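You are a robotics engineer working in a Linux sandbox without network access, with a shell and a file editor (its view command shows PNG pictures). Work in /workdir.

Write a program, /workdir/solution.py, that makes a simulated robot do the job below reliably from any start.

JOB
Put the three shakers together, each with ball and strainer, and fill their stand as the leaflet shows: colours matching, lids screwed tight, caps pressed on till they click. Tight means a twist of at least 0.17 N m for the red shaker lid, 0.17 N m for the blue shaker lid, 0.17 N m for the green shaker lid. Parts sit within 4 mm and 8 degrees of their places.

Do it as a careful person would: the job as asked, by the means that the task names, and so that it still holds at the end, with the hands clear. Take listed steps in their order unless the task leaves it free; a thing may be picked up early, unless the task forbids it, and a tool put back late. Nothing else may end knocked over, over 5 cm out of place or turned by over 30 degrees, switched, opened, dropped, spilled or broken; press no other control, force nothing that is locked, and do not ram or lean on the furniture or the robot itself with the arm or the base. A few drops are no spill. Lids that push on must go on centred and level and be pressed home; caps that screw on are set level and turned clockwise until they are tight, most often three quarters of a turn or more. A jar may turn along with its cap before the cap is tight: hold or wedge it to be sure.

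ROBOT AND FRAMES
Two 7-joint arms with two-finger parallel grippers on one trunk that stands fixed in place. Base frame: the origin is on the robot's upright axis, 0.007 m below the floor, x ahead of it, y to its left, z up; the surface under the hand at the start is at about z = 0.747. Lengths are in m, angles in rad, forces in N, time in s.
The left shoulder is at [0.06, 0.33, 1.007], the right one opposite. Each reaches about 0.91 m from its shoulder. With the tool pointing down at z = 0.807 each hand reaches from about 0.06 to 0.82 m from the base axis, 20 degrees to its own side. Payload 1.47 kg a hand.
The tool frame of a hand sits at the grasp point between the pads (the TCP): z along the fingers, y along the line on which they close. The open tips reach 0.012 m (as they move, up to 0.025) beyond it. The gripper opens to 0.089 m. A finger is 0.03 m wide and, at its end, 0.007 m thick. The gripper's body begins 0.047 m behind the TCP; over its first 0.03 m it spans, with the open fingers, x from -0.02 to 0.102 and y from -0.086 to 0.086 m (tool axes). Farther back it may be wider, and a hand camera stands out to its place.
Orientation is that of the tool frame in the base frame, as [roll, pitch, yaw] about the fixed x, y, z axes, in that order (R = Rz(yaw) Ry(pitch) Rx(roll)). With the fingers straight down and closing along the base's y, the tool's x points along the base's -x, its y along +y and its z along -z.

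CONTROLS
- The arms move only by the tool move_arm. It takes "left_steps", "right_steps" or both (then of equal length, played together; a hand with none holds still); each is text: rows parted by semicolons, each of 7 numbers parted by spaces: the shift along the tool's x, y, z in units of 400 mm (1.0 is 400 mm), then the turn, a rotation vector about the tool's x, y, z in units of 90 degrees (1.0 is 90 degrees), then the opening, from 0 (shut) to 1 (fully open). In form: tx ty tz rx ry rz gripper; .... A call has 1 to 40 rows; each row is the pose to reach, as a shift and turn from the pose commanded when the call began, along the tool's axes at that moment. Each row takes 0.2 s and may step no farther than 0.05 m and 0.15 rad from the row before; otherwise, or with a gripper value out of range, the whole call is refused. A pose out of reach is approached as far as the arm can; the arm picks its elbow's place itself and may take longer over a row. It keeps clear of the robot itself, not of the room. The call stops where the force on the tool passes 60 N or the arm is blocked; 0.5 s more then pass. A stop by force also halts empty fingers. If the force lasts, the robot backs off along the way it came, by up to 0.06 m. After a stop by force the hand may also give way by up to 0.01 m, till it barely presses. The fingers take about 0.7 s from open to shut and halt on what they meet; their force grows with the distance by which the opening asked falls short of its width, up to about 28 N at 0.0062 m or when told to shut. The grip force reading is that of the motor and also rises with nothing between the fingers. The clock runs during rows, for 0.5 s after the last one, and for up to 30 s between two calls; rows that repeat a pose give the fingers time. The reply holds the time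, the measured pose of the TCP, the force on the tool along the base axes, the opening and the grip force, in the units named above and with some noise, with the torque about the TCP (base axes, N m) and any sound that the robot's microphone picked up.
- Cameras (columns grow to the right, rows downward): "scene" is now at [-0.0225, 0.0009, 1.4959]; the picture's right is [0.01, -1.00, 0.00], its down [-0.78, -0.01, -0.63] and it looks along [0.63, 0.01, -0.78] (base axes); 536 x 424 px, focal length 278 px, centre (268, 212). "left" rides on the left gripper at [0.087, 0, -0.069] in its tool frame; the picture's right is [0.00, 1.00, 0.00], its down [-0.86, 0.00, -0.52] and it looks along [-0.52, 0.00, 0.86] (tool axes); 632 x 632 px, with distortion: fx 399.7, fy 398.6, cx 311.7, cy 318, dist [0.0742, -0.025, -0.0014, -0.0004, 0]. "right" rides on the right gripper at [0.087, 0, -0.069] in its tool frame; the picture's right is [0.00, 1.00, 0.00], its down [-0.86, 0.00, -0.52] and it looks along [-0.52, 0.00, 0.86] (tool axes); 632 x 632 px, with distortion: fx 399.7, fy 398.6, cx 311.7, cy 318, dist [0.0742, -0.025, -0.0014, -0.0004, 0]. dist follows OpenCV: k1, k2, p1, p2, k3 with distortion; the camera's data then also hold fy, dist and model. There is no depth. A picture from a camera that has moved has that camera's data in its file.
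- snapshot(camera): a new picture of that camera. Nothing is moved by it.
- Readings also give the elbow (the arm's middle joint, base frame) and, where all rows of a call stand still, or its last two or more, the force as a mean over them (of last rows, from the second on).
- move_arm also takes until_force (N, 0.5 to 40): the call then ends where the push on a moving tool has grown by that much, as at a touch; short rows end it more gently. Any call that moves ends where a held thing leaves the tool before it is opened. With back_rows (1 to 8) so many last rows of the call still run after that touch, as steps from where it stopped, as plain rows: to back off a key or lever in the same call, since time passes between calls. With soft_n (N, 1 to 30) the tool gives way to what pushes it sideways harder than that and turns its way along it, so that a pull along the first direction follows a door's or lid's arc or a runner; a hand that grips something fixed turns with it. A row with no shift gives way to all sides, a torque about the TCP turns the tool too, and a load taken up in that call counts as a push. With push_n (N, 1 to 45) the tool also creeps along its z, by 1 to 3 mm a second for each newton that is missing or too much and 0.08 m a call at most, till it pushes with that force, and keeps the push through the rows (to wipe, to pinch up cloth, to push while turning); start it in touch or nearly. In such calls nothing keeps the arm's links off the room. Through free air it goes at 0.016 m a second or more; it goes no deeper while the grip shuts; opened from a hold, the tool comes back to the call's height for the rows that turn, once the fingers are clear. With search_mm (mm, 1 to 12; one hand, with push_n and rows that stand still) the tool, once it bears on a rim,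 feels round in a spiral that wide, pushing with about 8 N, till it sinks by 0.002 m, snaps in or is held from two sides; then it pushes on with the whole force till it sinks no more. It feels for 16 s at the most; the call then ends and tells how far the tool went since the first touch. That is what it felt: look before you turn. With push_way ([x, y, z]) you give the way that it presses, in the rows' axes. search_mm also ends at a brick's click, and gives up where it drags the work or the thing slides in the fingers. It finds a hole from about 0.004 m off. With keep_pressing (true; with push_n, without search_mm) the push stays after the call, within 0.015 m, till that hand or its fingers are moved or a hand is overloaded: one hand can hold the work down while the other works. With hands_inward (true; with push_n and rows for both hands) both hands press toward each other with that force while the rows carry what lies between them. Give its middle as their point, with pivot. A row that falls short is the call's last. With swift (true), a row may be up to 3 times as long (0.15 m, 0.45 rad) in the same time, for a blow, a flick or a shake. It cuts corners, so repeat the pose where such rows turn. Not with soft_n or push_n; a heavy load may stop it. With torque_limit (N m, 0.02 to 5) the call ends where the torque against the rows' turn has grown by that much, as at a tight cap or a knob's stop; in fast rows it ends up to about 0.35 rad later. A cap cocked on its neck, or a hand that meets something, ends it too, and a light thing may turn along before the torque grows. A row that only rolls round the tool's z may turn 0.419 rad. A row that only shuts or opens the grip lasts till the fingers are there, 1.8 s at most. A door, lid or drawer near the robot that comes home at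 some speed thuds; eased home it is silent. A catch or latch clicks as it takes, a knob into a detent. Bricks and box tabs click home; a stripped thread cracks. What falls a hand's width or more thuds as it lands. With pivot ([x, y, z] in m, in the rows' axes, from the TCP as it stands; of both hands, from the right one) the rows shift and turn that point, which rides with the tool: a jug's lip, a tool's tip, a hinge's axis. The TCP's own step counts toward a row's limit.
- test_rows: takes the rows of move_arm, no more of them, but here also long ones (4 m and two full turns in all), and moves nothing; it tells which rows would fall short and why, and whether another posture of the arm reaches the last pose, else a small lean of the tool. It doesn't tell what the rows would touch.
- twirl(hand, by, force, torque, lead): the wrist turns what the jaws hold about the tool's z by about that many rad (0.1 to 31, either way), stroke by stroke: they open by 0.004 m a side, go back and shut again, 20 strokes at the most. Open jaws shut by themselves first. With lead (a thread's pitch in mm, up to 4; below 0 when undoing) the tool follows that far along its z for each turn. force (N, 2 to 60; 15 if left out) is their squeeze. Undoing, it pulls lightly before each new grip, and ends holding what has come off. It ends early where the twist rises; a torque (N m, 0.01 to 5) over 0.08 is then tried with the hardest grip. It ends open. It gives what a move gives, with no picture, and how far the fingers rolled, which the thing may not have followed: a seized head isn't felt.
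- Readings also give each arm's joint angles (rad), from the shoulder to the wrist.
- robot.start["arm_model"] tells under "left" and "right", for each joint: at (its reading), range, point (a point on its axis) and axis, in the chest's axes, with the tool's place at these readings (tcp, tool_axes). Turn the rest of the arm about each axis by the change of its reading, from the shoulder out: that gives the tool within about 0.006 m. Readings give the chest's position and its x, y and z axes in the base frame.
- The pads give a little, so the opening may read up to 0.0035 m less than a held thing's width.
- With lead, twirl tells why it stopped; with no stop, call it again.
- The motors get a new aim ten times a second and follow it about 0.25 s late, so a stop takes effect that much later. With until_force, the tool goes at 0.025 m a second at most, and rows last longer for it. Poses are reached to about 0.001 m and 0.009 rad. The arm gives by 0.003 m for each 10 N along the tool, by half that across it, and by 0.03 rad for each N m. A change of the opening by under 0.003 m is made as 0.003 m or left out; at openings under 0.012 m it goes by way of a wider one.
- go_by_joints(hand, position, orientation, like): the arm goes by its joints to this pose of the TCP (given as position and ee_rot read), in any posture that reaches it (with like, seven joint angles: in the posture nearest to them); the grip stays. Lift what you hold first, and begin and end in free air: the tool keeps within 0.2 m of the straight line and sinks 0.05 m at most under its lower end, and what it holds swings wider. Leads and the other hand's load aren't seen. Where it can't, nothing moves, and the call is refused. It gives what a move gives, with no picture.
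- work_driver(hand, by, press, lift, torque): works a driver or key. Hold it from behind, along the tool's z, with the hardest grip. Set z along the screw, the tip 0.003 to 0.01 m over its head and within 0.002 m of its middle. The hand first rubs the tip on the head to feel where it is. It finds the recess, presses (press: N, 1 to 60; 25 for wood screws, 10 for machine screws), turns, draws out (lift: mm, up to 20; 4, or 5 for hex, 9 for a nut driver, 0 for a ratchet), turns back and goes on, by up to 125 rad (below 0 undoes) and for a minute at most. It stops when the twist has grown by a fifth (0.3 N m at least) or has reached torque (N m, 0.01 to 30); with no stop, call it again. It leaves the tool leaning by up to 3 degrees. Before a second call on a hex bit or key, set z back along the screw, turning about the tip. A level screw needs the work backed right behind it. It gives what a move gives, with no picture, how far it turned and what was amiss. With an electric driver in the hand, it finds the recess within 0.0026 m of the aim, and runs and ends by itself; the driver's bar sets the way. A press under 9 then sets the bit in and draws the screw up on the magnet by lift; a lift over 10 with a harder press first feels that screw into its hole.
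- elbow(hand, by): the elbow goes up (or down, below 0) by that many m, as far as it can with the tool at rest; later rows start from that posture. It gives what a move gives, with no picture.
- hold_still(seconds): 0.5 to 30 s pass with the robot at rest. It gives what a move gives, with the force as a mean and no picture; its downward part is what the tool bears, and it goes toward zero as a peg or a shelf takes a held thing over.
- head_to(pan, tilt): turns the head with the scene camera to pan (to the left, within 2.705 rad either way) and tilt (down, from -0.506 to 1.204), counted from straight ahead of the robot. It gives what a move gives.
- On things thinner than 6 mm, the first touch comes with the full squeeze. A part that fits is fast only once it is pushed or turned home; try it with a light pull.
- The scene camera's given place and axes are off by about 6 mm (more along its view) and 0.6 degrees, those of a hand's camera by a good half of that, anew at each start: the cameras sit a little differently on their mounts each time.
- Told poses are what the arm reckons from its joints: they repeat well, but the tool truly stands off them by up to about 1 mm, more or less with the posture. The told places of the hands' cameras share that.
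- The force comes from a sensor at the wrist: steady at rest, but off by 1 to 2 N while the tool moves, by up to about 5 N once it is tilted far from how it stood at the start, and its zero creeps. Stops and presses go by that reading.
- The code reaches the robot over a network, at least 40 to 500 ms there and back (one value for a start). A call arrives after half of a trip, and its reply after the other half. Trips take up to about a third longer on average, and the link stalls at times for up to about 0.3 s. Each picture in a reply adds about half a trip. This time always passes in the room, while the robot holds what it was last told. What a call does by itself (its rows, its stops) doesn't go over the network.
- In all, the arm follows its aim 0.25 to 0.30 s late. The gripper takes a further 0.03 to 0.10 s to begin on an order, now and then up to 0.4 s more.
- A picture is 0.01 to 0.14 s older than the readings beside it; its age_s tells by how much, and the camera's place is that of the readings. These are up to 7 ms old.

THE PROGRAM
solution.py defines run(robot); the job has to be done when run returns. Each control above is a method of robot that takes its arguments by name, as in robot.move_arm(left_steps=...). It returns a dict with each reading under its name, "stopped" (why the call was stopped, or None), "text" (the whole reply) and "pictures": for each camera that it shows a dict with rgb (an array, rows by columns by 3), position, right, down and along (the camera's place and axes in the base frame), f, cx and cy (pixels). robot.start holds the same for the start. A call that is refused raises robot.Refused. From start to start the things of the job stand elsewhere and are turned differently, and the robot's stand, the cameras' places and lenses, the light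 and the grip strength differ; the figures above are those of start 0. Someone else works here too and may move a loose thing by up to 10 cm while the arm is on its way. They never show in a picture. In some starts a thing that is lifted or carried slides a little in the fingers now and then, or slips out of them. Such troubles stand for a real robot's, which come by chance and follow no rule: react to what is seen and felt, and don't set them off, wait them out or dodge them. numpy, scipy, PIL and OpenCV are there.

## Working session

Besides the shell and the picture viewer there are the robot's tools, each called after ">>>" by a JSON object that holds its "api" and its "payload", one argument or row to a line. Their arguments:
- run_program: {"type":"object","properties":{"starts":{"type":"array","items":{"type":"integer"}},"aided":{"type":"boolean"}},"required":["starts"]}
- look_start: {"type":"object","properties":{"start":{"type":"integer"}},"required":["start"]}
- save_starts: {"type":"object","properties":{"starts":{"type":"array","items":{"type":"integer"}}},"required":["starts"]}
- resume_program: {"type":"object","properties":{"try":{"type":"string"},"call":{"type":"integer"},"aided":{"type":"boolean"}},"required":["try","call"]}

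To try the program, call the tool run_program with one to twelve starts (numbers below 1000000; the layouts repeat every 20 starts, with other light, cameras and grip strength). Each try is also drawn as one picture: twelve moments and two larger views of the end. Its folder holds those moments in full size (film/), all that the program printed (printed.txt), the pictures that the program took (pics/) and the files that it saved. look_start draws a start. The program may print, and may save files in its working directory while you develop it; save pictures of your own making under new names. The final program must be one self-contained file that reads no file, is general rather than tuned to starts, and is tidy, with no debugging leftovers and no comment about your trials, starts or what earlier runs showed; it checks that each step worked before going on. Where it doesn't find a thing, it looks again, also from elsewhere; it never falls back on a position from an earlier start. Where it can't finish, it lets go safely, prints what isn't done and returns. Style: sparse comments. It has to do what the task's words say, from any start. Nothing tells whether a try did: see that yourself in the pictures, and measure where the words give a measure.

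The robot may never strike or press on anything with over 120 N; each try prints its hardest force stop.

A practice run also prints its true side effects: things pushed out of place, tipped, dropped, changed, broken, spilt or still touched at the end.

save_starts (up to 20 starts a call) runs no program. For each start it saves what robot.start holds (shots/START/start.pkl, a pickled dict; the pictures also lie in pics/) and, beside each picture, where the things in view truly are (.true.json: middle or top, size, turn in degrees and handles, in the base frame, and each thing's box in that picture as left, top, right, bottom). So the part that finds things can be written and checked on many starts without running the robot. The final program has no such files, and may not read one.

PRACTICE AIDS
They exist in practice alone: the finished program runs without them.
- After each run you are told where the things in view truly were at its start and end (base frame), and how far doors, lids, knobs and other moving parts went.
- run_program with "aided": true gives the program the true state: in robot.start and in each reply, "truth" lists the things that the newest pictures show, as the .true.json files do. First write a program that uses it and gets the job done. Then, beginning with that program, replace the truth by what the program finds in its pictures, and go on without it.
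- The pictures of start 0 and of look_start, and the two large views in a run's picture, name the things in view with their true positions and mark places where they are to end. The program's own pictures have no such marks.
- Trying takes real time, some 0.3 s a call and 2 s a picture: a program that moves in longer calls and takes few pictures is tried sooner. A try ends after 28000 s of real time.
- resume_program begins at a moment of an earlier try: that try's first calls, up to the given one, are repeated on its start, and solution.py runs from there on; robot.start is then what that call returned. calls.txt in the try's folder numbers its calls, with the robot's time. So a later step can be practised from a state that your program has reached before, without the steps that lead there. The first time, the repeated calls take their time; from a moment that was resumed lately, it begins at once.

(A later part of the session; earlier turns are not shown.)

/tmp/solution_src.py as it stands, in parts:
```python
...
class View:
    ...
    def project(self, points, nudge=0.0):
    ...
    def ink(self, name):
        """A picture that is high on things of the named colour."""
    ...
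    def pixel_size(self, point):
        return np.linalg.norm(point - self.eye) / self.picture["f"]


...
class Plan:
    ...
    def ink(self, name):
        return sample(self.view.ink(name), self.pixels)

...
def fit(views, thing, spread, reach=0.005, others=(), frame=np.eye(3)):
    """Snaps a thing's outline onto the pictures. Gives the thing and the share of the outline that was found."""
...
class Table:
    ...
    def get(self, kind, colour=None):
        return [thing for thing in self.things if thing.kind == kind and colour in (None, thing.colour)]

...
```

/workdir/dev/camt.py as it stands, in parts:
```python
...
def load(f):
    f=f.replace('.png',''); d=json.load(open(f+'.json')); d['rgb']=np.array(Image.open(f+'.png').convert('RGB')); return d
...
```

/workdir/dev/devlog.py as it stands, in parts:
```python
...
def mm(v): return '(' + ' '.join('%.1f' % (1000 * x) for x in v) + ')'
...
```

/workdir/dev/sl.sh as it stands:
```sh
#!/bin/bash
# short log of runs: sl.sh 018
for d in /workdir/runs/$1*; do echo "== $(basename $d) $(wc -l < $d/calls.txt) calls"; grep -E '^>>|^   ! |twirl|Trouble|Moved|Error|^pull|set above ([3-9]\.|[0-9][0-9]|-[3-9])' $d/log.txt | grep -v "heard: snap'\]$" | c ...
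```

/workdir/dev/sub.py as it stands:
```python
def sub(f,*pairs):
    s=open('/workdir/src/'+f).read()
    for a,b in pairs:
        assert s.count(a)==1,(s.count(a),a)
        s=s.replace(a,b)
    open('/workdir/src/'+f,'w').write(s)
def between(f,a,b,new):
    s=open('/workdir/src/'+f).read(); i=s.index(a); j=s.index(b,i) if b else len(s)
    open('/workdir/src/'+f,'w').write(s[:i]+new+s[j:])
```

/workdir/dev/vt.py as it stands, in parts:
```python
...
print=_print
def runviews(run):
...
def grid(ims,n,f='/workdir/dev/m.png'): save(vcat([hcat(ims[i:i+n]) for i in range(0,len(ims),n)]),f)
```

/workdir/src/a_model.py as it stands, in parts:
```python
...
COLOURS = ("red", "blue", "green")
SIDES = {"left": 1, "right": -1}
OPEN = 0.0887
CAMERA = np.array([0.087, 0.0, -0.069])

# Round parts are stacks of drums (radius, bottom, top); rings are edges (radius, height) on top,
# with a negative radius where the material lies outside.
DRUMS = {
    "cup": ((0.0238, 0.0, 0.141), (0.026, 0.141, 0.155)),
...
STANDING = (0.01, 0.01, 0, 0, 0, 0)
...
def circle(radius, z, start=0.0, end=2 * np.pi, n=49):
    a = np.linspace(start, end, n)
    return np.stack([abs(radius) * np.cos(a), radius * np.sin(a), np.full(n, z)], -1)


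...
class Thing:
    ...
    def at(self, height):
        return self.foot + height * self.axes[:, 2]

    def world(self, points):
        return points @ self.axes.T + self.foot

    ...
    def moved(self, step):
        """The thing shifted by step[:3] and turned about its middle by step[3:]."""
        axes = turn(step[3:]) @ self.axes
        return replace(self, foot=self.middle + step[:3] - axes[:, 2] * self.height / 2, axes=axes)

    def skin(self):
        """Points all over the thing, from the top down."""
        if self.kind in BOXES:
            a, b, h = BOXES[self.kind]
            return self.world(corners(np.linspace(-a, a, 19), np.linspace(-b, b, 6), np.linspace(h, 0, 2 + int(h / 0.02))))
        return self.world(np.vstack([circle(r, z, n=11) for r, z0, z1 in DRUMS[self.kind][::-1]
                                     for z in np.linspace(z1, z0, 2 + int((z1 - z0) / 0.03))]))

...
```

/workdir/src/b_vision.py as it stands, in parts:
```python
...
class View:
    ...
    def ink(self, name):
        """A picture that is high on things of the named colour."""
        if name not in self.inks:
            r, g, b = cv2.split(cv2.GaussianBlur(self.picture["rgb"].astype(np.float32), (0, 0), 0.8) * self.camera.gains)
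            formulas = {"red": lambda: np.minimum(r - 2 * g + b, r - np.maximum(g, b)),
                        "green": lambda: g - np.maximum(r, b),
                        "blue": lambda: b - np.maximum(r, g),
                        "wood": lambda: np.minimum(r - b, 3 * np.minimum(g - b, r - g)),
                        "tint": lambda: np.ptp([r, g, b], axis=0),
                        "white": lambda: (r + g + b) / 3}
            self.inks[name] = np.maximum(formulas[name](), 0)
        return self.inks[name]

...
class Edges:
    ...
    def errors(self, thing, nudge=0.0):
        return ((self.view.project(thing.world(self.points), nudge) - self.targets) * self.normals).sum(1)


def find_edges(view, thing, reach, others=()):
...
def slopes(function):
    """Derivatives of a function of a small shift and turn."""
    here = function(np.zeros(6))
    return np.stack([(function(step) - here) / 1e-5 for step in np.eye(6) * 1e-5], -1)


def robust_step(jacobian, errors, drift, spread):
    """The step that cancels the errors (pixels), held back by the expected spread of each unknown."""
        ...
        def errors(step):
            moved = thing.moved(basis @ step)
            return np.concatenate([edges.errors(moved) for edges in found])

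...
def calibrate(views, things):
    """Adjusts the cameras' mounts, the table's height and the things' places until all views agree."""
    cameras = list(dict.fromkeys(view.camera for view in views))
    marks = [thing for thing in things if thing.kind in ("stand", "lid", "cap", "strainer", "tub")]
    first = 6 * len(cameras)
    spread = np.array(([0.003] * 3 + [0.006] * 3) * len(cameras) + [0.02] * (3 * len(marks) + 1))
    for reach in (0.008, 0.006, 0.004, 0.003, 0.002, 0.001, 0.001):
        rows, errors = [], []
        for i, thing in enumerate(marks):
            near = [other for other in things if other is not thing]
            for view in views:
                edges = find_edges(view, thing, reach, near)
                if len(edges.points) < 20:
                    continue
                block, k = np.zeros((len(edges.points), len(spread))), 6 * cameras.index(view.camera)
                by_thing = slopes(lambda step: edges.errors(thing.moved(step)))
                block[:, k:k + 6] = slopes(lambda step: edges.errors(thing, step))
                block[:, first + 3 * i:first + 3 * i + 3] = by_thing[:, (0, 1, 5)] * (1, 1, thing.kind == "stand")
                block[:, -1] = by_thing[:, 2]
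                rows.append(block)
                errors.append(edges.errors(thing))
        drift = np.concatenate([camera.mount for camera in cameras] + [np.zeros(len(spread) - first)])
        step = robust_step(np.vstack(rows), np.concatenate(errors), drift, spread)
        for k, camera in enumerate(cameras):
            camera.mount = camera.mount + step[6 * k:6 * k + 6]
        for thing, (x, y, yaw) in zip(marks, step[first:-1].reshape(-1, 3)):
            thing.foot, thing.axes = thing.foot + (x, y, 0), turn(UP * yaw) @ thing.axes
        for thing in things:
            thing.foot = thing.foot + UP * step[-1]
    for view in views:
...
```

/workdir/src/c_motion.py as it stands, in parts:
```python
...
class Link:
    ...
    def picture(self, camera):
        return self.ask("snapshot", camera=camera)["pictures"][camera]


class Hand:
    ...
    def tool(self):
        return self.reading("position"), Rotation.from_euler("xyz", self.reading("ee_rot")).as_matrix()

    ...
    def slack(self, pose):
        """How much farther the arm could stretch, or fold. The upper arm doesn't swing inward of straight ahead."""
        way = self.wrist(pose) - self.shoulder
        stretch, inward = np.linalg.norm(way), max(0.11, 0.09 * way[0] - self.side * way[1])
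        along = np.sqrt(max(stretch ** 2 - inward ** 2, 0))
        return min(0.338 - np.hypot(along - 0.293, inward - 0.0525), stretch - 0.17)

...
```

>>> {"api": "run_program", "payload": {
  "starts": [0,27,41,42,43,44,45,58],
  "aided": true
}}

```text
start 0: the program ran to its end; ended at 427 s after 230 calls; force stops 0; side effects: sk cup red is still touched; picture: runs/018_start0/film.png
truly, at the start (base frame, m): shaker stand middle [0.689, 0.073, 0.763], turned -86.0 degrees; red shaker cup middle [0.552, 0.211, 0.825], turned -177.0 degrees; whisk ball middle [0.418, 0.064, 0.764], turned -177.0 degrees; strainer middle [0.722, 0.318, 0.758], turned -22.0 degrees; blue shaker cup middle [0.818, 0.325, 0.825], turned -105.0 degrees; whisk ball middle [0.575, 0.378, 0.764], turned -67.0 degrees; strainer middle [0.532, 0.041, 0.758], turned 55.0 degrees; green shaker cup middle [0.473, 0.303, 0.825], turned 118.0 degrees; whisk ball middle [0.582, 0.312, 0.764], turned -44.0 degrees; strainer middle [0.435, -0.085, 0.758], turned 115.0 degrees; whey tub middle [0.444, -0.249, 0.789], turned 81.0 degrees; red shaker lid middle [0.713, -0.326, 0.768], turned -92.0 degrees; red spout cap middle [0.614, -0.29, 0.756], turned 102.0 degrees; blue shaker lid middle [0.618, -0.374, 0.768], turned -117.0 degrees; blue spout cap middle [0.593, -0.075, 0.756], turned 61.0 degrees; green shaker lid middle [0.686, -0.223, 0.768], turned -121.0 degrees
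truly, at the end (base frame, m): shaker stand middle [0.689, 0.073, 0.763], turned -86.0 degrees; red shaker cup middle [0.501, 0.002, 0.825], turned 161.0 degrees; blue shaker cup middle [0.686, 0.117, 0.833], turned -122.0 degrees; strainer middle [0.687, 0.116, 0.908], turned 93.0 degrees; green shaker cup middle [0.692, 0.028, 0.833], turned 76.0 degrees; whey tub middle [0.444, -0.249, 0.789], turned 81.0 degrees; red shaker lid middle [0.501, 0.001, 0.916], turned -112.0 degrees; red spout cap middle [0.614, -0.29, 0.756], turned 102.0 degrees; blue shaker lid middle [0.618, -0.374, 0.768], turned -117.0 degrees; blue spout cap middle [0.593, -0.075, 0.756], turned 61.0 degrees; green shaker lid middle [0.686, -0.223, 0.768], turned -121.0 degrees; green spout cap middle [0.575, -0.201, 0.756], turned 104.0 degrees; leaflet middle [0.864, -0.15, 0.88], turned -87.0 degrees
the strainer has moved
the red shaker has moved
CRASH Moved('the red shaker has moved')

start 27: the program ran to its end; ended at 214 s after 83 calls; force stops 0; side effects: none; picture: runs/018_start27/film.png
truly, at the start (base frame, m): shaker stand middle [0.734, 0.118, 0.758], turned -87.0 degrees; red shaker cup middle [0.637, 0.041, 0.82], turned -172.0 degrees; whisk ball middle [0.571, 0.362, 0.759], turned 85.0 degrees; strainer middle [0.628, 0.149, 0.753], turned 110.0 degrees; blue shaker cup middle [0.655, 0.349, 0.82], turned -176.0 degrees; whisk ball middle [0.5, 0.242, 0.759], turned 100.0 degrees; strainer middle [0.529, 0.108, 0.753], turned -7.0 degrees; green shaker cup middle [0.647, 0.46, 0.82], turned 152.0 degrees; whisk ball middle [0.495, 0.346, 0.759], turned 90.0 degrees; strainer middle [0.484, -0.026, 0.753], turned -73.0 degrees; whey tub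 middle [0.616, -0.038, 0.784], turned 15.0 degrees; red shaker lid middle [0.645, -0.252, 0.763], turned -153.0 degrees; red spout cap middle [0.477, 0.043, 0.751], turned -80.0 degrees; blue shaker lid middle [0.588, -0.131, 0.763], turned 15.0 degrees; blue spout cap middle [0.444, -0.208, 0.751], turned 94.0 degrees; green shaker lid middle [0.73, -0.138, 0.763], turned -109.0 degrees
truly, at the end (base frame, m): shaker stand middle [0.734, 0.118, 0.758], turned -87.0 degrees; red shaker cup middle [0.637, 0.041, 0.82], turned -172.0 degrees; whisk ball middle [0.571, 0.362, 0.759], turned 85.0 degrees; strainer middle [0.628, 0.149, 0.753], turned 110.0 degrees; blue shaker cup middle [0.732, 0.164, 0.828], turned 169.0 degrees; whisk ball middle [0.5, 0.242, 0.759], turned 100.0 degrees; strainer middle [0.529, 0.108, 0.753], turned -7.0 degrees; green shaker cup middle [0.647, 0.46, 0.82], turned 152.0 degrees; whisk ball middle [0.495, 0.346, 0.759], turned 90.0 degrees; strainer middle [0.484, -0.026, 0.753], turned -73.0 degrees; whey tub middle [0.616, -0.038, 0.784], turned 15.0 degrees; red shaker lid middle [0.645, -0.252, 0.763], turned -153.0 degrees; red spout cap middle [0.477, 0.043, 0.751], turned -80.0 degrees; blue shaker lid middle [0.588, -0.131, 0.763], turned 15.0 degrees; blue spout cap middle [0.444, -0.208, 0.751], turned 94.0 degrees; green shaker lid middle [0.73, -0.138, 0.763], turned -109.0 degrees
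the blue cup has moved
the green cup has moved
the green cup has moved
the green cup has moved
the green cup has moved
CRASH Trouble('too many tries')

start 41: the program ran to its end; ended at 186 s after 90 calls; force stops 0; side effects: sk cup red is still touched; picture: runs/018_start41/film.png
truly, at the start (base frame, m): shaker stand middle [0.681, 0.202, 0.763], turned -85.0 degrees; red shaker cup middle [0.838, 0.461, 0.825], turned -74.0 degrees; whisk ball middle [0.405, 0.518, 0.764], turned 106.0 degrees; strainer middle [0.532, 0.358, 0.758], turned -170.0 degrees; blue shaker cup middle [0.67, 0.506, 0.825], turned -139.0 degrees; strainer middle [0.495, 0.15, 0.758], turned -171.0 degrees; green shaker cup middle [0.48, 0.5, 0.825], turned -80.0 degrees; whisk ball middle [0.451, 0.207, 0.764], turned -77.0 degrees; strainer middle [0.826, 0.286, 0.758], turned 30.0 degrees; whey tub middle [0.446, 0.296, 0.789], turned -158.0 degrees; red shaker lid middle [0.59, -0.159, 0.768], turned 178.0 degrees; red spout cap middle [0.486, -0.216, 0.756], turned -134.0 degrees; blue shaker lid middle [0.491, -0.082, 0.768], turned 165.0 degrees; blue spout cap middle [0.534, 0.007, 0.756], turned -23.0 degrees; green shaker lid middle [0.633, -0.069, 0.768], turned 9.0 degrees; green spout cap middle [0.599, 0.065, 0.756], turned -21.0 degrees
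truly, at the end (base frame, m): shaker stand middle [0.681, 0.202, 0.763], turned -85.0 degrees; red shaker cup middle [0.671, 0.337, 0.875], turned -83.0 degrees; whisk ball middle [0.405, 0.518, 0.764], turned 106.0 degrees; strainer middle [0.532, 0.358, 0.758], turned -170.0 degrees; blue shaker cup middle [0.67, 0.506, 0.825], turned -139.0 degrees; whisk ball middle [0.546, 0.555, 0.764], turned 178.0 degrees; strainer middle [0.495, 0.15, 0.758], turned -171.0 degrees; green shaker cup middle [0.48, 0.5, 0.825], turned -80.0 degrees; whisk ball middle [0.451, 0.207, 0.764], turned -77.0 degrees; strainer middle [0.461, 0.06, 0.758], turned -1.0 degrees; whey tub middle [0.446, 0.296, 0.789], turned -158.0 degrees; red shaker lid middle [0.59, -0.159, 0.768], turned 178.0 degrees; red spout cap middle [0.486, -0.216, 0.756], turned -134.0 degrees; blue shaker lid middle [0.491, -0.082, 0.768], turned 165.0 degrees; blue spout cap middle [0.534, 0.007, 0.756], turned -23.0 degrees; green shaker lid middle [0.633, -0.069, 0.768], turned 9.0 degrees
CRASH Trouble("the red cup doesn't go into its place")

start 42: the program ran to its end; ended at 360 s after 195 calls; force stops 0; side effects: sk sieve2 is still touched; picture: runs/018_start42/film.png
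truly, at the start (base frame, m): shaker stand middle [0.703, 0.083, 0.764], turned -90.0 degrees; red shaker cup middle [0.522, 0.328, 0.826], turned -76.0 degrees; whisk ball middle [0.561, 0.257, 0.765], turned 176.0 degrees; strainer middle [0.701, 0.385, 0.759], turned 158.0 degrees; blue shaker cup middle [0.851, 0.171, 0.826], turned -158.0 degrees; whisk ball middle [0.509, 0.406, 0.765], turned 119.0 degrees; strainer middle [0.577, 0.008, 0.759], turned -115.0 degrees; green shaker cup middle [0.615, 0.331, 0.826], turned 16.0 degrees; whisk ball middle [0.829, 0.302, 0.765], turned 18.0 degrees; strainer middle [0.469, -0.048, 0.759], turned -99.0 degrees; whey tub middle [0.516, -0.28, 0.79], turned -105.0 degrees; red shaker lid middle [0.707, -0.282, 0.769], turned 35.0 degrees; red spout cap middle [0.437, -0.218, 0.757], turned -110.0 degrees; blue shaker lid middle [0.568, 0.119, 0.769], turned -10.0 degrees; blue spout cap middle [0.581, -0.156, 0.757], turned 36.0 degrees; green shaker lid middle [0.704, -0.171, 0.769], turned -153.0 degrees
truly, at the end (base frame, m): shaker stand middle [0.703, 0.083, 0.764], turned -90.0 degrees; red shaker cup middle [0.7, 0.218, 0.834], turned -119.0 degrees; whisk ball middle [0.705, 0.035, 0.778], turned -53.0 degrees; strainer middle [0.701, 0.218, 0.909], turned 143.0 degrees; blue shaker cup middle [0.703, 0.128, 0.834], turned -164.0 degrees; strainer middle [0.704, 0.128, 0.909], turned -100.0 degrees; green shaker cup middle [0.703, 0.038, 0.834], turned -34.0 degrees; strainer middle [0.702, 0.038, 0.935], turned -81.0 degrees; whey tub middle [0.516, -0.28, 0.79], turned -105.0 degrees; red shaker lid middle [0.707, -0.282, 0.769], turned 35.0 degrees; red spout cap middle [0.437, -0.218, 0.757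], turned -110.0 degrees; blue shaker lid middle [0.568, 0.119, 0.769], turned -10.0 degrees; blue spout cap middle [0.581, -0.156, 0.757], turned 36.0 degrees; green shaker lid middle [0.704, -0.171, 0.769], turned -153.0 degrees; green spout cap middle [0.522, -0.209, 0.757], turned 135.0 degrees; leaflet middle [0.888, -0.115, 0.881], turned -90.0 degrees
CRASH Trouble("the strainer doesn't go into its place")

start 43: the program ran to its end; ended at 360 s after 185 calls; force stops 0; side effects: none; picture: runs/018_start43/film.png
truly, at the start (base frame, m): shaker stand middle [0.686, -0.045, 0.75], turned -87.0 degrees; red shaker cup middle [0.84, 0.342, 0.812], turned -95.0 degrees; whisk ball middle [0.522, 0.288, 0.751], turned 88.0 degrees; strainer middle [0.585, -0.078, 0.745], turned -53.0 degrees; blue shaker cup middle [0.663, 0.353, 0.812], turned 108.0 degrees; whisk ball middle [0.461, 0.099, 0.751], turned 93.0 degrees; strainer middle [0.553, 0.221, 0.745], turned -178.0 degrees; green shaker cup middle [0.641, 0.226, 0.812], turned -70.0 degrees; whisk ball middle [0.404, 0.157, 0.751], turned 144.0 degrees; strainer middle [0.565, 0.133, 0.745], turned 158.0 degrees; whey tub middle [0.555, 0.041, 0.776], turned -130.0 degrees; red shaker lid middle [0.692, -0.409, 0.755], turned 31.0 degrees; red spout cap middle [0.523, -0.113, 0.743], turned 29.0 degrees; blue shaker lid middle [0.583, -0.326, 0.755], turned 36.0 degrees; blue spout cap middle [0.524, -0.402, 0.743], turned 1.0 degrees; green shaker lid middle [0.571, -0.227, 0.755], turned 177.0 degrees
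truly, at the end (base frame, m): shaker stand middle [0.687, -0.045, 0.75], turned -87.0 degrees; red shaker cup middle [0.68, 0.091, 0.82], turned -117.0 degrees; strainer middle [0.589, -0.159, 0.745], turned -53.0 degrees; blue shaker cup middle [0.685, 0.0, 0.82], turned 53.0 degrees; strainer middle [0.68, 0.091, 0.895], turned 174.0 degrees; green shaker cup middle [0.688, -0.091, 0.82], turned -120.0 degrees; whisk ball middle [0.685, -0.003, 0.764], turned 167.0 degrees; strainer middle [0.686, 0.0, 0.895], turned -176.0 degrees; whey tub middle [0.555, 0.041, 0.776], turned -130.0 degrees; red shaker lid middle [0.692, -0.409, 0.755], turned 31.0 degrees; red spout cap middle [0.523, -0.113, 0.743], turned 29.0 degrees; green shaker lid middle [0.571, -0.227, 0.755], turned 177.0 degrees; leaflet middle [0.877, -0.229, 0.867], turned -86.0 degrees; address label middle [0.491, 0.567, 0.809], turned -86.0 degrees; label feeder middle [0.517, 0.569, 0.772], turned -86.0 degrees; red tape gun middle [0.403, 0.72, 0.763], turned 6.0 degrees
CRASH Trouble('the strainer is not to be seen')

start 44: the program ran to its end; ended at 315 s after 175 calls; force stops 0; side effects: none; picture: runs/018_start44/film.png
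truly, at the start (base frame, m): shaker stand middle [0.743, 0.136, 0.762], turned -96.0 degrees; red shaker cup middle [0.541, 0.298, 0.824], turned -86.0 degrees; whisk ball middle [0.772, 0.46, 0.764], turned -122.0 degrees; strainer middle [0.623, 0.43, 0.757], turned 43.0 degrees; blue shaker cup middle [0.619, 0.106, 0.824], turned 95.0 degrees; whisk ball middle [0.639, 0.351, 0.764], turned -168.0 degrees; strainer middle [0.493, 0.002, 0.757], turned -34.0 degrees; green shaker cup middle [0.685, 0.522, 0.824], turned -101.0 degrees; whisk ball middle [0.805, 0.376, 0.764], turned 64.0 degrees; strainer middle [0.58, 0.188, 0.757], turned 57.0 degrees; whey tub middle [0.497, -0.249, 0.788], turned 145.0 degrees; red shaker lid middle [0.711, -0.126, 0.767], turned 74.0 degrees; red spout cap middle [0.547, 0.113, 0.756], turned 36.0 degrees; blue shaker lid middle [0.495, -0.1, 0.767], turned -51.0 degrees; blue spout cap middle [0.633, -0.272, 0.756], turned 115.0 degrees; green shaker lid middle [0.605, -0.119, 0.767], turned 142.0 degrees
truly, at the end (base frame, m): shaker stand middle [0.743, 0.136, 0.762], turned -96.0 degrees; red shaker cup middle [0.759, 0.269, 0.832], turned -88.0 degrees; strainer middle [0.759, 0.269, 0.907], turned 25.0 degrees; blue shaker cup middle [0.748, 0.181, 0.832], turned 106.0 degrees; strainer middle [0.65, 0.084, 0.757], turned -33.0 degrees; green shaker cup middle [0.738, 0.091, 0.832], turned -146.0 degrees; whey tub middle [0.497, -0.249, 0.788], turned 145.0 degrees; red shaker lid middle [0.711, -0.126, 0.767], turned 74.0 degrees; red spout cap middle [0.547, 0.113, 0.756], turned 36.0 degrees; blue shaker lid middle [0.495, -0.1, 0.767], turned -51.0 degrees; blue spout cap middle [0.633, -0.272, 0.756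], turned 115.0 degrees; green shaker lid middle [0.605, -0.119, 0.767], turned 142.0 degrees; green spout cap middle [0.6, -0.009, 0.756], turned 129.0 degrees; leaflet middle [0.913, -0.103, 0.879], turned -95.0 degrees; cable sheave middle [0.503, -0.602, 0.755], turned -94.0 degrees
CRASH Trouble('the strainer slipped out of the fingers')

start 45: the program ran to its end; ended at 496 s after 251 calls; force stops 0; side effects: sk cup red is still touched; picture: runs/018_start45/film.png
truly, at the start (base frame, m): shaker stand middle [0.695, -0.055, 0.76], turned -91.0 degrees; red shaker cup middle [0.84, 0.035, 0.821], turned -50.0 degrees; whisk ball middle [0.446, 0.091, 0.761], turned 89.0 degrees; strainer middle [0.57, -0.139, 0.754], turned 35.0 degrees; blue shaker cup middle [0.541, 0.11, 0.821], turned -40.0 degrees; whisk ball middle [0.659, 0.25, 0.761], turned -135.0 degrees; strainer middle [0.575, 0.25, 0.754], turned 74.0 degrees; green shaker cup middle [0.647, 0.335, 0.821], turned -6.0 degrees; whisk ball middle [0.452, 0.294, 0.761], turned 79.0 degrees; strainer middle [0.491, -0.219, 0.754], turned -173.0 degrees; whey tub middle [0.529, -0.043, 0.786], turned 118.0 degrees; red shaker lid middle [0.66, -0.427, 0.765], turned -35.0 degrees; red spout cap middle [0.471, -0.149, 0.753], turned 12.0 degrees; blue shaker lid middle [0.544, -0.311, 0.765], turned -35.0 degrees; blue spout cap middle [0.482, -0.439, 0.753], turned -157.0 degrees; green shaker lid middle [0.66, -0.305, 0.765], turned 152.0 degrees
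truly, at the end (base frame, m): shaker stand middle [0.695, -0.055, 0.76], turned -91.0 degrees; red shaker cup middle [0.457, 0.039, 0.822], turned -44.0 degrees; blue shaker cup middle [0.697, -0.01, 0.829], turned -33.0 degrees; green shaker cup middle [0.695, -0.099, 0.829], turned -42.0 degrees; strainer middle [0.694, -0.1, 0.904], turned -167.0 degrees; whey tub middle [0.529, -0.043, 0.786], turned 118.0 degrees; red shaker lid middle [0.456, 0.039, 0.913], turned 16.0 degrees; red spout cap middle [0.471, -0.149, 0.753], turned 12.0 degrees; blue shaker lid middle [0.544, -0.311, 0.765], turned -35.0 degrees; blue spout cap middle [0.482, -0.439, 0.753], turned -157.0 degrees; green shaker lid middle [0.66, -0.305, 0.765], turned 152.0 degrees; green spout cap middle [0.44, -0.388, 0.753], turned -103.0 degrees
the red shaker has moved
CRASH Moved('the red shaker has moved')

start 58: the program ran to its end; ended at 870 s after 424 calls; force stops 0; side effects: none; picture: runs/018_start58/film.png
truly, at the start (base frame, m): shaker stand middle [0.803, 0.063, 0.755], turned 171.0 degrees; red shaker cup middle [0.734, 0.193, 0.817], turned 10.0 degrees; whisk ball middle [0.495, 0.094, 0.756], turned 99.0 degrees; strainer middle [0.536, 0.193, 0.75], turned -57.0 degrees; blue shaker cup middle [0.888, 0.183, 0.817], turned -163.0 degrees; whisk ball middle [0.561, 0.016, 0.756], turned 168.0 degrees; strainer middle [0.701, -0.038, 0.75], turned 103.0 degrees; green shaker cup middle [0.749, 0.313, 0.817], turned 91.0 degrees; whisk ball middle [0.53, 0.326, 0.756], turned 86.0 degrees; strainer middle [0.457, -0.091, 0.75], turned 68.0 degrees; whey tub middle [0.504, -0.366, 0.781], turned 175.0 degrees; red shaker lid middle [0.605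, -0.36, 0.76], turned -68.0 degrees; red spout cap middle [0.578, -0.27, 0.748], turned 41.0 degrees; blue shaker lid middle [0.598, -0.176, 0.76], turned 2.0 degrees; blue spout cap middle [0.556, -0.435, 0.748], turned 29.0 degrees; green shaker lid middle [0.477, -0.448, 0.76], turned -154.0 degrees
truly, at the end (base frame, m): shaker stand middle [0.664, 0.07, 0.755], turned 172.0 degrees; red shaker cup middle [0.798, 0.05, 0.825], turned -14.0 degrees; blue shaker cup middle [0.709, 0.063, 0.825], turned 176.0 degrees; green shaker cup middle [0.482, -0.04, 0.817], turned 73.0 degrees; strainer middle [0.482, -0.04, 0.892], turned 94.0 degrees; whey tub middle [0.504, -0.366, 0.781], turned 175.0 degrees; red shaker lid middle [0.798, 0.05, 0.91], turned 157.0 degrees; red spout cap middle [0.578, -0.27, 0.748], turned 41.0 degrees; blue shaker lid middle [0.709, 0.063, 0.91], turned -120.0 degrees; blue spout cap middle [0.556, -0.435, 0.748], turned 29.0 degrees; green shaker lid middle [0.482, -0.04, 0.908], turned 0.0 degrees; green spout cap middle [0.555, -0.1, 0.748], turned 141.0 degrees
the ball has moved
the red shaker has moved
CRASH Trouble('the left arm fell short (out of reach)')
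```

```bash
cd /workdir; dev/sl.sh 018
```

```text
== 018_start0 230 calls
   ! #105 ['heard: thud']
   ! #120 ['heard: thud']
   ! #135 ['heard: thud']
>> #156 the strainer has moved
>> #230 the red shaker has moved
    raise Moved(f"the {thing} has moved")
<run_path>.Moved: the red shaker has moved
== 018_start27 83 calls
>> #52 the blue cup has moved
>> #71 the green cup has moved
>> #75 the green cup has moved
>> #79 the green cup has moved
>> #83 the green cup has moved
    raise Trouble("too many tries")
<run_path>.Trouble: too many tries
== 018_start41 90 calls
   set above 24.7 |#77 170s
   set above 24.6 |#83 177s
   set above 24.6 |#89 185s
    raise Trouble(f"the {thing} doesn't go into its place")
<run_path>.Trouble: the red cup doesn't go into its place
== 018_start42 195 calls
   ! #105 ['heard: thud']
   ! #121 ['heard: thud']
   ! #137 ['heard: thud']
   set above 5.4 |#182 342s
   set above 4.9 |#188 350s
   set above 6.5 |#194 359s
    raise Trouble(f"the {thing} doesn't go into its place")
<run_path>.Trouble: the strainer doesn't go into its place
== 018_start43 185 calls
   set above 21.8 |#60 144s
   ! #111 ['heard: thud']
   ! #126 ['heard: thud']
   ! #145 ['heard: thud']
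    raise Trouble(f"the {thing} is not to be seen")
<run_path>.Trouble: the strainer is not to be seen
== 018_start44 175 calls
   ! #104 ['heard: thud']
   ! #120 ['heard: thud']
   ! #135 ['heard: thud']
   ! #175 ['heard: thud', 'stopped in row 13 (left hand): the held thing left the tool; the commanded pose is now the measured one']
    raise Trouble(f"the {lost} slipped out of the fingers")
<run_path>.Trouble: the strainer slipped out of the fingers
== 018_start45 251 calls
   ! #113 ['heard: thud']
   ! #128 ['heard: thud']
   ! #147 ['heard: thud']
   set above 3.1 |#198 395s
>> #251 the red shaker has moved
    raise Moved(f"the {thing} has moved")
<run_path>.Moved: the red shaker has moved
== 018_start58 424 calls
pull [-0.1398522   0.00643137  0.        ] True True |#91 209s
   ! #152 ['heard: thud']
   ! #170 ['heard: thud']
>> #176 the ball has moved
   ! #189 ['heard: thud']
   ! #290 ['fingers rolled: 9.355', 'strokes: 5', 'stopped: the twist at the wrist rose to the torque asked for']
   twirl the twist at the wrist rose to the torque asked for 9.355 dz -1.4 |#290 587s
>> #300 the red shaker has moved
   ! #364 ['fingers rolled: 9.25', 'strokes: 5', 'stopped: the twist at the wrist rose to the torque asked for']
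   twirl the twist at the wrist rose to the torque asked for 9.25 dz -2.6 |#364 759s
   ! #424 ['left hand out of reach, approached as far as the arm can: row 3 (row 3: joint 2, 5 at its end (1 is at the shoulder); short by 0.019 m and
    raise Trouble(f"the {self.name} arm fell short ({self.link.reply['stopped'] or 'out of reach'})")
<run_path>.Trouble: the left arm fell short (out of reach)
```

```bash
cd /workdir/dev
cat > e.py <<'E'
from sub import *
sub('b_vision.py',('''                        "white": lambda: (r + g + b) / 3}''','''                        "black": lambda: 400 - (r + g + b) / 3,
                        "white": lambda: (r + g + b) / 3}'''))
open('../src/a_model.py','a').write('''
class Fingers(Thing):
    """A hand's own open fingers, at the pose of its tool."""
    height = 0.0

    def hides(self, points, eye, margin):
        return np.zeros(len(points), bool)

    def outline(self, eye):
        lines = [np.linspace(a, b, n) for a, b, n in FINGER_EDGES]
        return [(line, "black") for line in lines] + [(line[::-1] * (1, -1, 1), "black") for line in lines]

''')
sub('a_model.py',("CAMERA = np.array([0.087, 0.0, -0.069])\n","""CAMERA = np.array([0.087, 0.0, -0.069])
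FINGER_EDGES = (((0.015, 0.0507, 0.012), (0.015, 0.0467, 0.012), 7),
                ((0.011, 0.0445, 0.012), (-0.011, 0.0445, 0.012), 13),
                ((-0.015, 0.0445, 0.008), (-0.015, 0.0445, -0.018), 13))
"""))
E
python3 e.py; cat > t9.py <<'E'
from vt import *
from scipy.optimize import least_squares
data=[]
for d in sorted(glob.glob('../runs/018_*')):
    R=runviews(d.split('/')[-1]); ks=sorted(R.meta)[:18]
    for h in SIDES:
        vs=[R[k] for k in ks if R.meta[k]['hand']==h]; cam=R.cams[h]; m0=cam.mount.copy()
        for v in vs: v.clear[:]=1
        for reach in (.004,.002,.001,.0005):
            E=[(find_edges(v,Fingers('fingers','black',*v.tool),reach),Fingers('fingers','black',*v.tool)) for v in vs]
            f=lambda s:np.concatenate([e.errors(t,s) for e,t in E])
            cam.mount=cam.mount+robust_step(slopes(f),f(np.zeros(6)),np.zeros(6),np.array([.01]*3+[0]*3))
        P=np.vstack([e.points for e,t in E]); r=f(np.zeros(6)); grp=np.where(P[:,0]>.014,0,np.where(P[:,0]<-.014,2,1))
        A=vs[0].tool[1].T@vs[0].told_axes
        print(d[-7:],h[0],mm(A@(cam.mount-m0)[:3]),mm((vs[0].eye-vs[0].tool[0])@vs[0].tool[1]),[round(float(np.median(r[(grp==g)&(P[:,1]*s>0)])),1) for g in range(3) for s in (1,-1)],'mad %.2f'%np.median(abs(r)),len(r),np.ptp([v.width for v in vs]).round(4),vs[0].width, mm(np.std([(v.told_eye-v.tool[0])@v.tool[1] for v in vs],0)))
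E
python3 t9.py
```

```text
_start0 l (-0.1 -0.5 1.6) (84.6 -0.4 -65.2) [0.6, 0.2, -0.1, -0.3, 0.2, 0.4] mad 0.41 505 0.0 0.0887 (0.2 0.2 0.1)
_start0 r (-0.7 -0.7 2.1) (86.3 -1.4 -65.3) [0.7, 0.8, -0.5, -0.3, 0.3, 0.6] mad 0.71 490 0.0 0.0887 (0.2 0.2 0.2)
start27 l (-0.4 0.2 1.5) (81.8 2.0 -65.2) [0.1, 0.5, -0.4, -0.1, 0.5, 0.4] mad 0.54 494 0.0 0.0887 (0.1 0.2 0.1)
start27 r (0.3 0.3 1.0) (80.4 2.8 -61.4) [0.1, 0.6, -0.3, -0.3, 0.4, 0.5] mad 0.48 494 0.0 0.0887 (0.1 0.2 0.1)
start41 l (-0.2 -0.7 1.4) (88.2 1.4 -71.0) [0.2, 0.5, -0.3, -0.2, 0.5, 0.0] mad 0.48 499 0.0 0.0889 (0.1 0.1 0.2)
start41 r (-0.9 -0.1 2.2) (92.2 0.7 -70.7) [1.0, -0.2, -0.0, -0.2, -0.1, 0.4] mad 0.52 506 0.0 0.0889 (0.1 0.2 0.2)
start42 l (-0.1 0.8 2.5) (89.1 -2.0 -69.3) [0.5, -0.0, -0.0, -0.4, 0.2, 0.6] mad 0.67 494 0.0 0.0888 (0.1 0.2 0.2)
start42 r (0.3 -0.2 2.4) (83.8 -4.4 -69.5) [0.6, 0.3, -0.2, -0.1, 0.4, 0.2] mad 0.50 488 0.0 0.0888 (0.2 0.1 0.2)
start43 l (0.4 -0.7 0.5) (87.3 0.2 -67.0) [0.4, 0.2, -0.2, -0.2, 0.3, 0.2] mad 0.48 496 0.0 0.089 (0.2 0.1 0.2)
start43 r (-0.2 -0.5 3.0) (90.2 1.5 -70.6) [1.3, 0.3, -0.2, -0.3, 0.2, 0.5] mad 0.46 492 0.0 0.089 (0.2 0.1 0.2)
start44 l (-0.3 0.9 1.7) (85.3 -2.5 -63.1) [0.6, 0.6, -0.2, -0.2, 0.2, 0.3] mad 0.37 503 0.0 0.0887 (0.1 0.1 0.1)
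start44 r (-0.6 -0.4 3.4) (84.6 1.5 -65.7) [0.6, 0.5, -0.1, -0.0, 0.3, 0.3] mad 0.60 501 0.0 0.0887 (0.2 0.2 0.2)
start45 l (-0.9 -0.1 1.0) (88.7 -0.2 -72.4) [0.5, 0.2, -0.3, -0.3, 0.3, 0.5] mad 0.42 490 0.0 0.0888 (0.2 0.1 0.1)
start45 r (-0.5 -0.2 1.2) (85.0 -2.1 -67.5) [0.5, 1.1, -0.3, -0.1, 0.5, 0.2] mad 0.47 492 0.0 0.0888 (0.2 0.1 0.2)
start58 l (1.3 -0.9 1.4) (78.7 2.2 -63.6) [1.0, -0.2, -0.2, -0.3, 0.1, 0.8] mad 0.59 497 0.0 0.0888 (0.2 0.2 0.2)
start58 r (-0.4 -0.6 2.3) (88.8 -2.1 -67.2) [0.2, 0.2, -0.4, -0.6, 0.4, 0.8] mad 0.70 499 0.0 0.0888 (0.2 0.2 0.2)
```

```bash
cd /workdir/dev && cat > e.py <<'E'
from sub import *
between('a_model.py','FINGER_EDGES = ','\n# Round parts','''FINGER_EDGES = (((0.0151, 0.0507, 0.0101), (0.0151, 0.0467, 0.0101), 7),
                ((0.011, 0.04444, 0.0102), (-0.011, 0.04444, 0.0102), 13),
                ((-0.0148, 0.0446, 0.006), (-0.0148, 0.0446, -0.02), 13))
''')
between('b_vision.py','''    for reach in (0.008, 0.006, 0.004''','''        drift = np.concatenate([camera.mount''','''    sights = [(i, thing, view) for i, thing in enumerate(marks) for view in views]
    sights += [(None, Fingers("fingers", "black", *view.tool), View(view.picture, view.camera)) for view in views]
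    for reach in (0.008, 0.006, 0.004, 0.003, 0.002, 0.001, 0.001):
        rows, errors = [], []
        for i, thing, view in sights:
            edges = find_edges(view, thing, reach / 2) if i is None else find_edges(view, thing, reach, set(things) - {thing})
            if len(edges.points) < 20:
                continue
            block, k = np.zeros((len(edges.points), len(spread))), 6 * cameras.index(view.camera)
            block[:, k:k + 6] = slopes(lambda step: edges.errors(thing, step))
            if i is not None:
                by_thing = slopes(lambda step: edges.errors(thing.moved(step)))
                block[:, first + 3 * i:first + 3 * i + 3] = by_thing[:, (0, 1, 5)] * (1, 1, thing.kind == "stand")
                block[:, -1] = by_thing[:, 2]
            rows.append(block)
            errors.append(edges.errors(thing))
''')
E
python3 e.py; cat >> vt.py <<'E'
def true_things(meta):
    t=meta['truth'] or []; t=t['things'] if isinstance(t,dict) else t
    return t
def true_of(v,thing):
    key={'shaker':'lid','capped shaker':'lid'}.get(thing.kind,thing.kind); mid=thing.at(.163) if 'shaker' in thing.kind else thing.middle
    c=[x for x in true_things(v.meta) if x['name'].endswith(key) and (thing.colour not in COLOURS or x['name'].startswith(thing.colour))]
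    if not c: return None,None
    x=min(c,key=lambda x:np.linalg.norm(x['centre']-mid)); return mid-x['centre'],x
E
cat > recal.py <<'E'
from vt import *
import pickle
for d in sorted(glob.glob('../runs/'+sys.argv[1])):
    R=runviews(d.split('/')[-1]); ks=sorted(R.meta); vs=[R[k] for k in ks[:18]]; th=R[ks[18]].things
    old={h:c.mount.copy() for h,c in R.cams.items()}; z=th[1].foot[2]
    for c in R.cams.values(): c.mount=np.zeros(6)
    q=calibrate(vs,th); tz=[t['foot_top_z'][0] for v in vs for t in true_things(v.meta) if t['name']=='shaker stand'][0]
    print(d[-7:],'%.2f'%q,[(mm(c.mount[:3]-old[h][:3]),mm(c.mount[3:]-old[h][3:])) for h,c in R.cams.items()],mm([z-tz,th[1].foot[2]-tz]))
    D=pickle.load(open(d+'/dev.pkl','rb')); D['cams']={h:vars(c) for h,c in R.cams.items()}; pickle.dump(D,open(d+'/dev.pkl','wb'))
E
python3 recal.py '018*'
```

```text
_start0 0.42 [('(-0.6 0.0 -0.1)', '(-0.0 1.1 0.1)'), ('(-0.9 0.3 0.2)', '(0.9 2.1 0.1)')] (0.7 0.7)
start27 0.48 [('(0.2 0.5 -0.3)', '(1.0 -0.4 -0.0)'), ('(0.4 0.0 -0.8)', '(-0.2 -0.8 0.1)')] (-0.6 -0.0)
start41 0.43 [('(-0.9 0.3 -0.2)', '(0.5 1.9 0.3)'), ('(-0.0 0.4 0.4)', '(0.9 -0.2 -0.1)')] (0.1 0.2)
start42 0.47 [('(1.0 -0.4 0.5)', '(-0.7 -2.1 -0.3)'), ('(-0.2 -0.8 0.4)', '(-1.8 0.5 0.1)')] (1.3 0.7)
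start43 0.56 [('(-0.7 0.2 -1.0)', '(0.2 1.4 0.1)'), ('(-0.5 -0.8 0.5)', '(-1.3 1.1 0.2)')] (1.1 1.2)
start44 0.51 [('(1.2 0.1 0.1)', '(0.6 -2.5 0.0)'), ('(-0.4 -0.6 1.3)', '(-0.9 0.8 0.3)')] (2.1 1.4)
start45 0.46 [('(-0.1 1.3 -0.5)', '(2.6 0.3 -0.0)'), ('(-0.3 0.6 -0.4)', '(1.2 0.5 0.2)')] (-0.3 0.2)
start58 0.50 [('(-1.2 -1.3 -0.8)', '(-2.8 2.1 -0.4)'), ('(-0.7 -0.1 0.1)', '(-0.1 1.5 0.1)')] (0.2 0.3)
```

```bash
cd /workdir/dev && cat >> vt.py <<'E'
def crope(v,t,size=470,pad=1.15,ink=None,others=(),reach=.001):
    p=v.project(t.skin()); c=(p.min(0)+p.max(0))/2; h=max(np.ptp(p,axis=0))/2*pad; k=size/2/h
    M=np.array([[k,0,size/2-k*c[0]],[0,k,size/2-k*c[1]]]); src=(255*(v.picture['rgb']/255.)**(1/1.4)).astype('u1')
    if ink: a=v.ink(ink); src=np.dstack([np.clip(255*np.sqrt(a/np.percentile(a,99.5)),0,255).astype('u1')]*3)
    im=cv2.warpAffine(src,M,(size,size),flags=cv2.INTER_CUBIC); T=lambda q:tuple(np.round((q@M[:,:2].T+M[:,2])*8).clip(-1e5,1e5).astype(int))
    for line,_ in t.outline(v.eye):
        for q in v.project(t.world((line[1:]+line[:-1])/2)): cv2.circle(im,T(q),7,(255,0,255),-1,cv2.LINE_AA,3)
    e=find_edges(v,t,reach,others)
    for q,r in zip(v.project(t.world(e.points)),e.errors(t)):
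        if abs(r)<max(1.2,.0006/v.pixel_size(t.middle)): cv2.circle(im,T(q),9,(255,255,0),-1,cv2.LINE_AA,3)
    cv2.putText(im,str(v.name),(2,12),0,.45,(255,255,0)); return im
E
grep -E "cup|above" ../runs/018_start41/log.txt | cut -c1-120 | head -14;  grep -E "cup" ../runs/018_start27/log.txt | cut -c1-120 | head -12
cat > t8.py <<'E'
from vt import *
a=[];b=[]
for run,k in (('018_start27',69),('018_start27',71),('018_start41',70),('018_start41',74)):
    R=runviews(run)
    while k not in R.meta: k+=1
    v=R[k]; t=v.fits[0][1]; s,q=fit([v],t,STANDING); print(k,q)
    a.append(crope(v,s)); b.append(crope(v,s,ink=t.colour))
grid(a+b,4)
E
python3 t8.py
```

```text
   set above 0.1 |#61 146s
red cup [0.838 0.461] -> stand [0.668 0.336] left t0.6 y0.2 0.0 |#64 149s
   #67 seen red cup d(-0.3 -0.5) q0.58 err(0.2 -0.4 -0.4) tt0
   #69 seen red cup d(-0.1 0.2) q0.45 err(0.1 -0.2 -0.4) tt0
   #71 seen red cup d(0.1 -1.3) q0.57 err(-0.8 -0.5 -0.4) tt0
   held #74 red cup d(-4.0 -0.0 1.2) lean2.0 q0.98 err(-1.5 -1.3 0.9) tt0
   set above 24.7 |#77 170s
   held #80 red cup d(-1.0 -0.0 -0.1) lean0.4 q0.92 err(-2.7 -0.9 1.0) tt2
   set above 24.6 |#83 177s
   held #86 red cup d(-0.2 0.0 0.1) lean0.2 q0.98 err(-2.2 -1.1 1.4) tt2
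   set above 24.6 |#89 185s
  File "solution.py", line 1216, in cup_in
    self.transfer(self.table.get("cup", colour)[0], self.table.stand)
<run_path>.Trouble: the red cup doesn't go into its place
blue cup [0.655 0.349] -> stand [0.731 0.163] left t0.2 y0.0 -0.2 |#47 124s
   #50 seen blue cup d(0.3 -0.1) q0.41 err(-0.2 -0.4 -1.1) tt0
   #52 seen blue cup d(-0.5 -0.6) q0.34 err(-0.7 -1.1 -1.1) tt0
>> #52 the blue cup has moved
blue cup [0.655 0.349] -> stand [0.731 0.163] left t0.2 y0.0 -0.2 |#52 153s
   #54 seen blue cup d(-0.4 -0.5) q0.42 err(-0.4 -0.7 -1.1) tt0
   #56 seen blue cup d(-0.6 -0.4) q0.39 err(-1.1 -1.0 -1.1) tt0
   #58 seen blue cup d(0.5 0.2) q0.38 err(-0.6 -0.9 -1.1) tt0
   held #61 blue cup d(1.4 0.0 2.6) lean0.3 q0.48 err(0.9 -1.5 1.6) tt0
   seat #67 blue cup d(-0.5 0.4 2.6) lean0.3 q0.80 err(0.0 -0.7 1.5) tt0
green cup [0.647 0.46 ] -> stand [0.736 0.073] left t0.4 y0.2 -1.0 |#67 180s
   #69 seen green cup d(-0.7 0.4) q0.40 err(-0.9 0.1 -1.1) tt0
69 0.39552238805970147
71 0.4338235294117647
71 0.5058823529411764
74 0.5176470588235295
```

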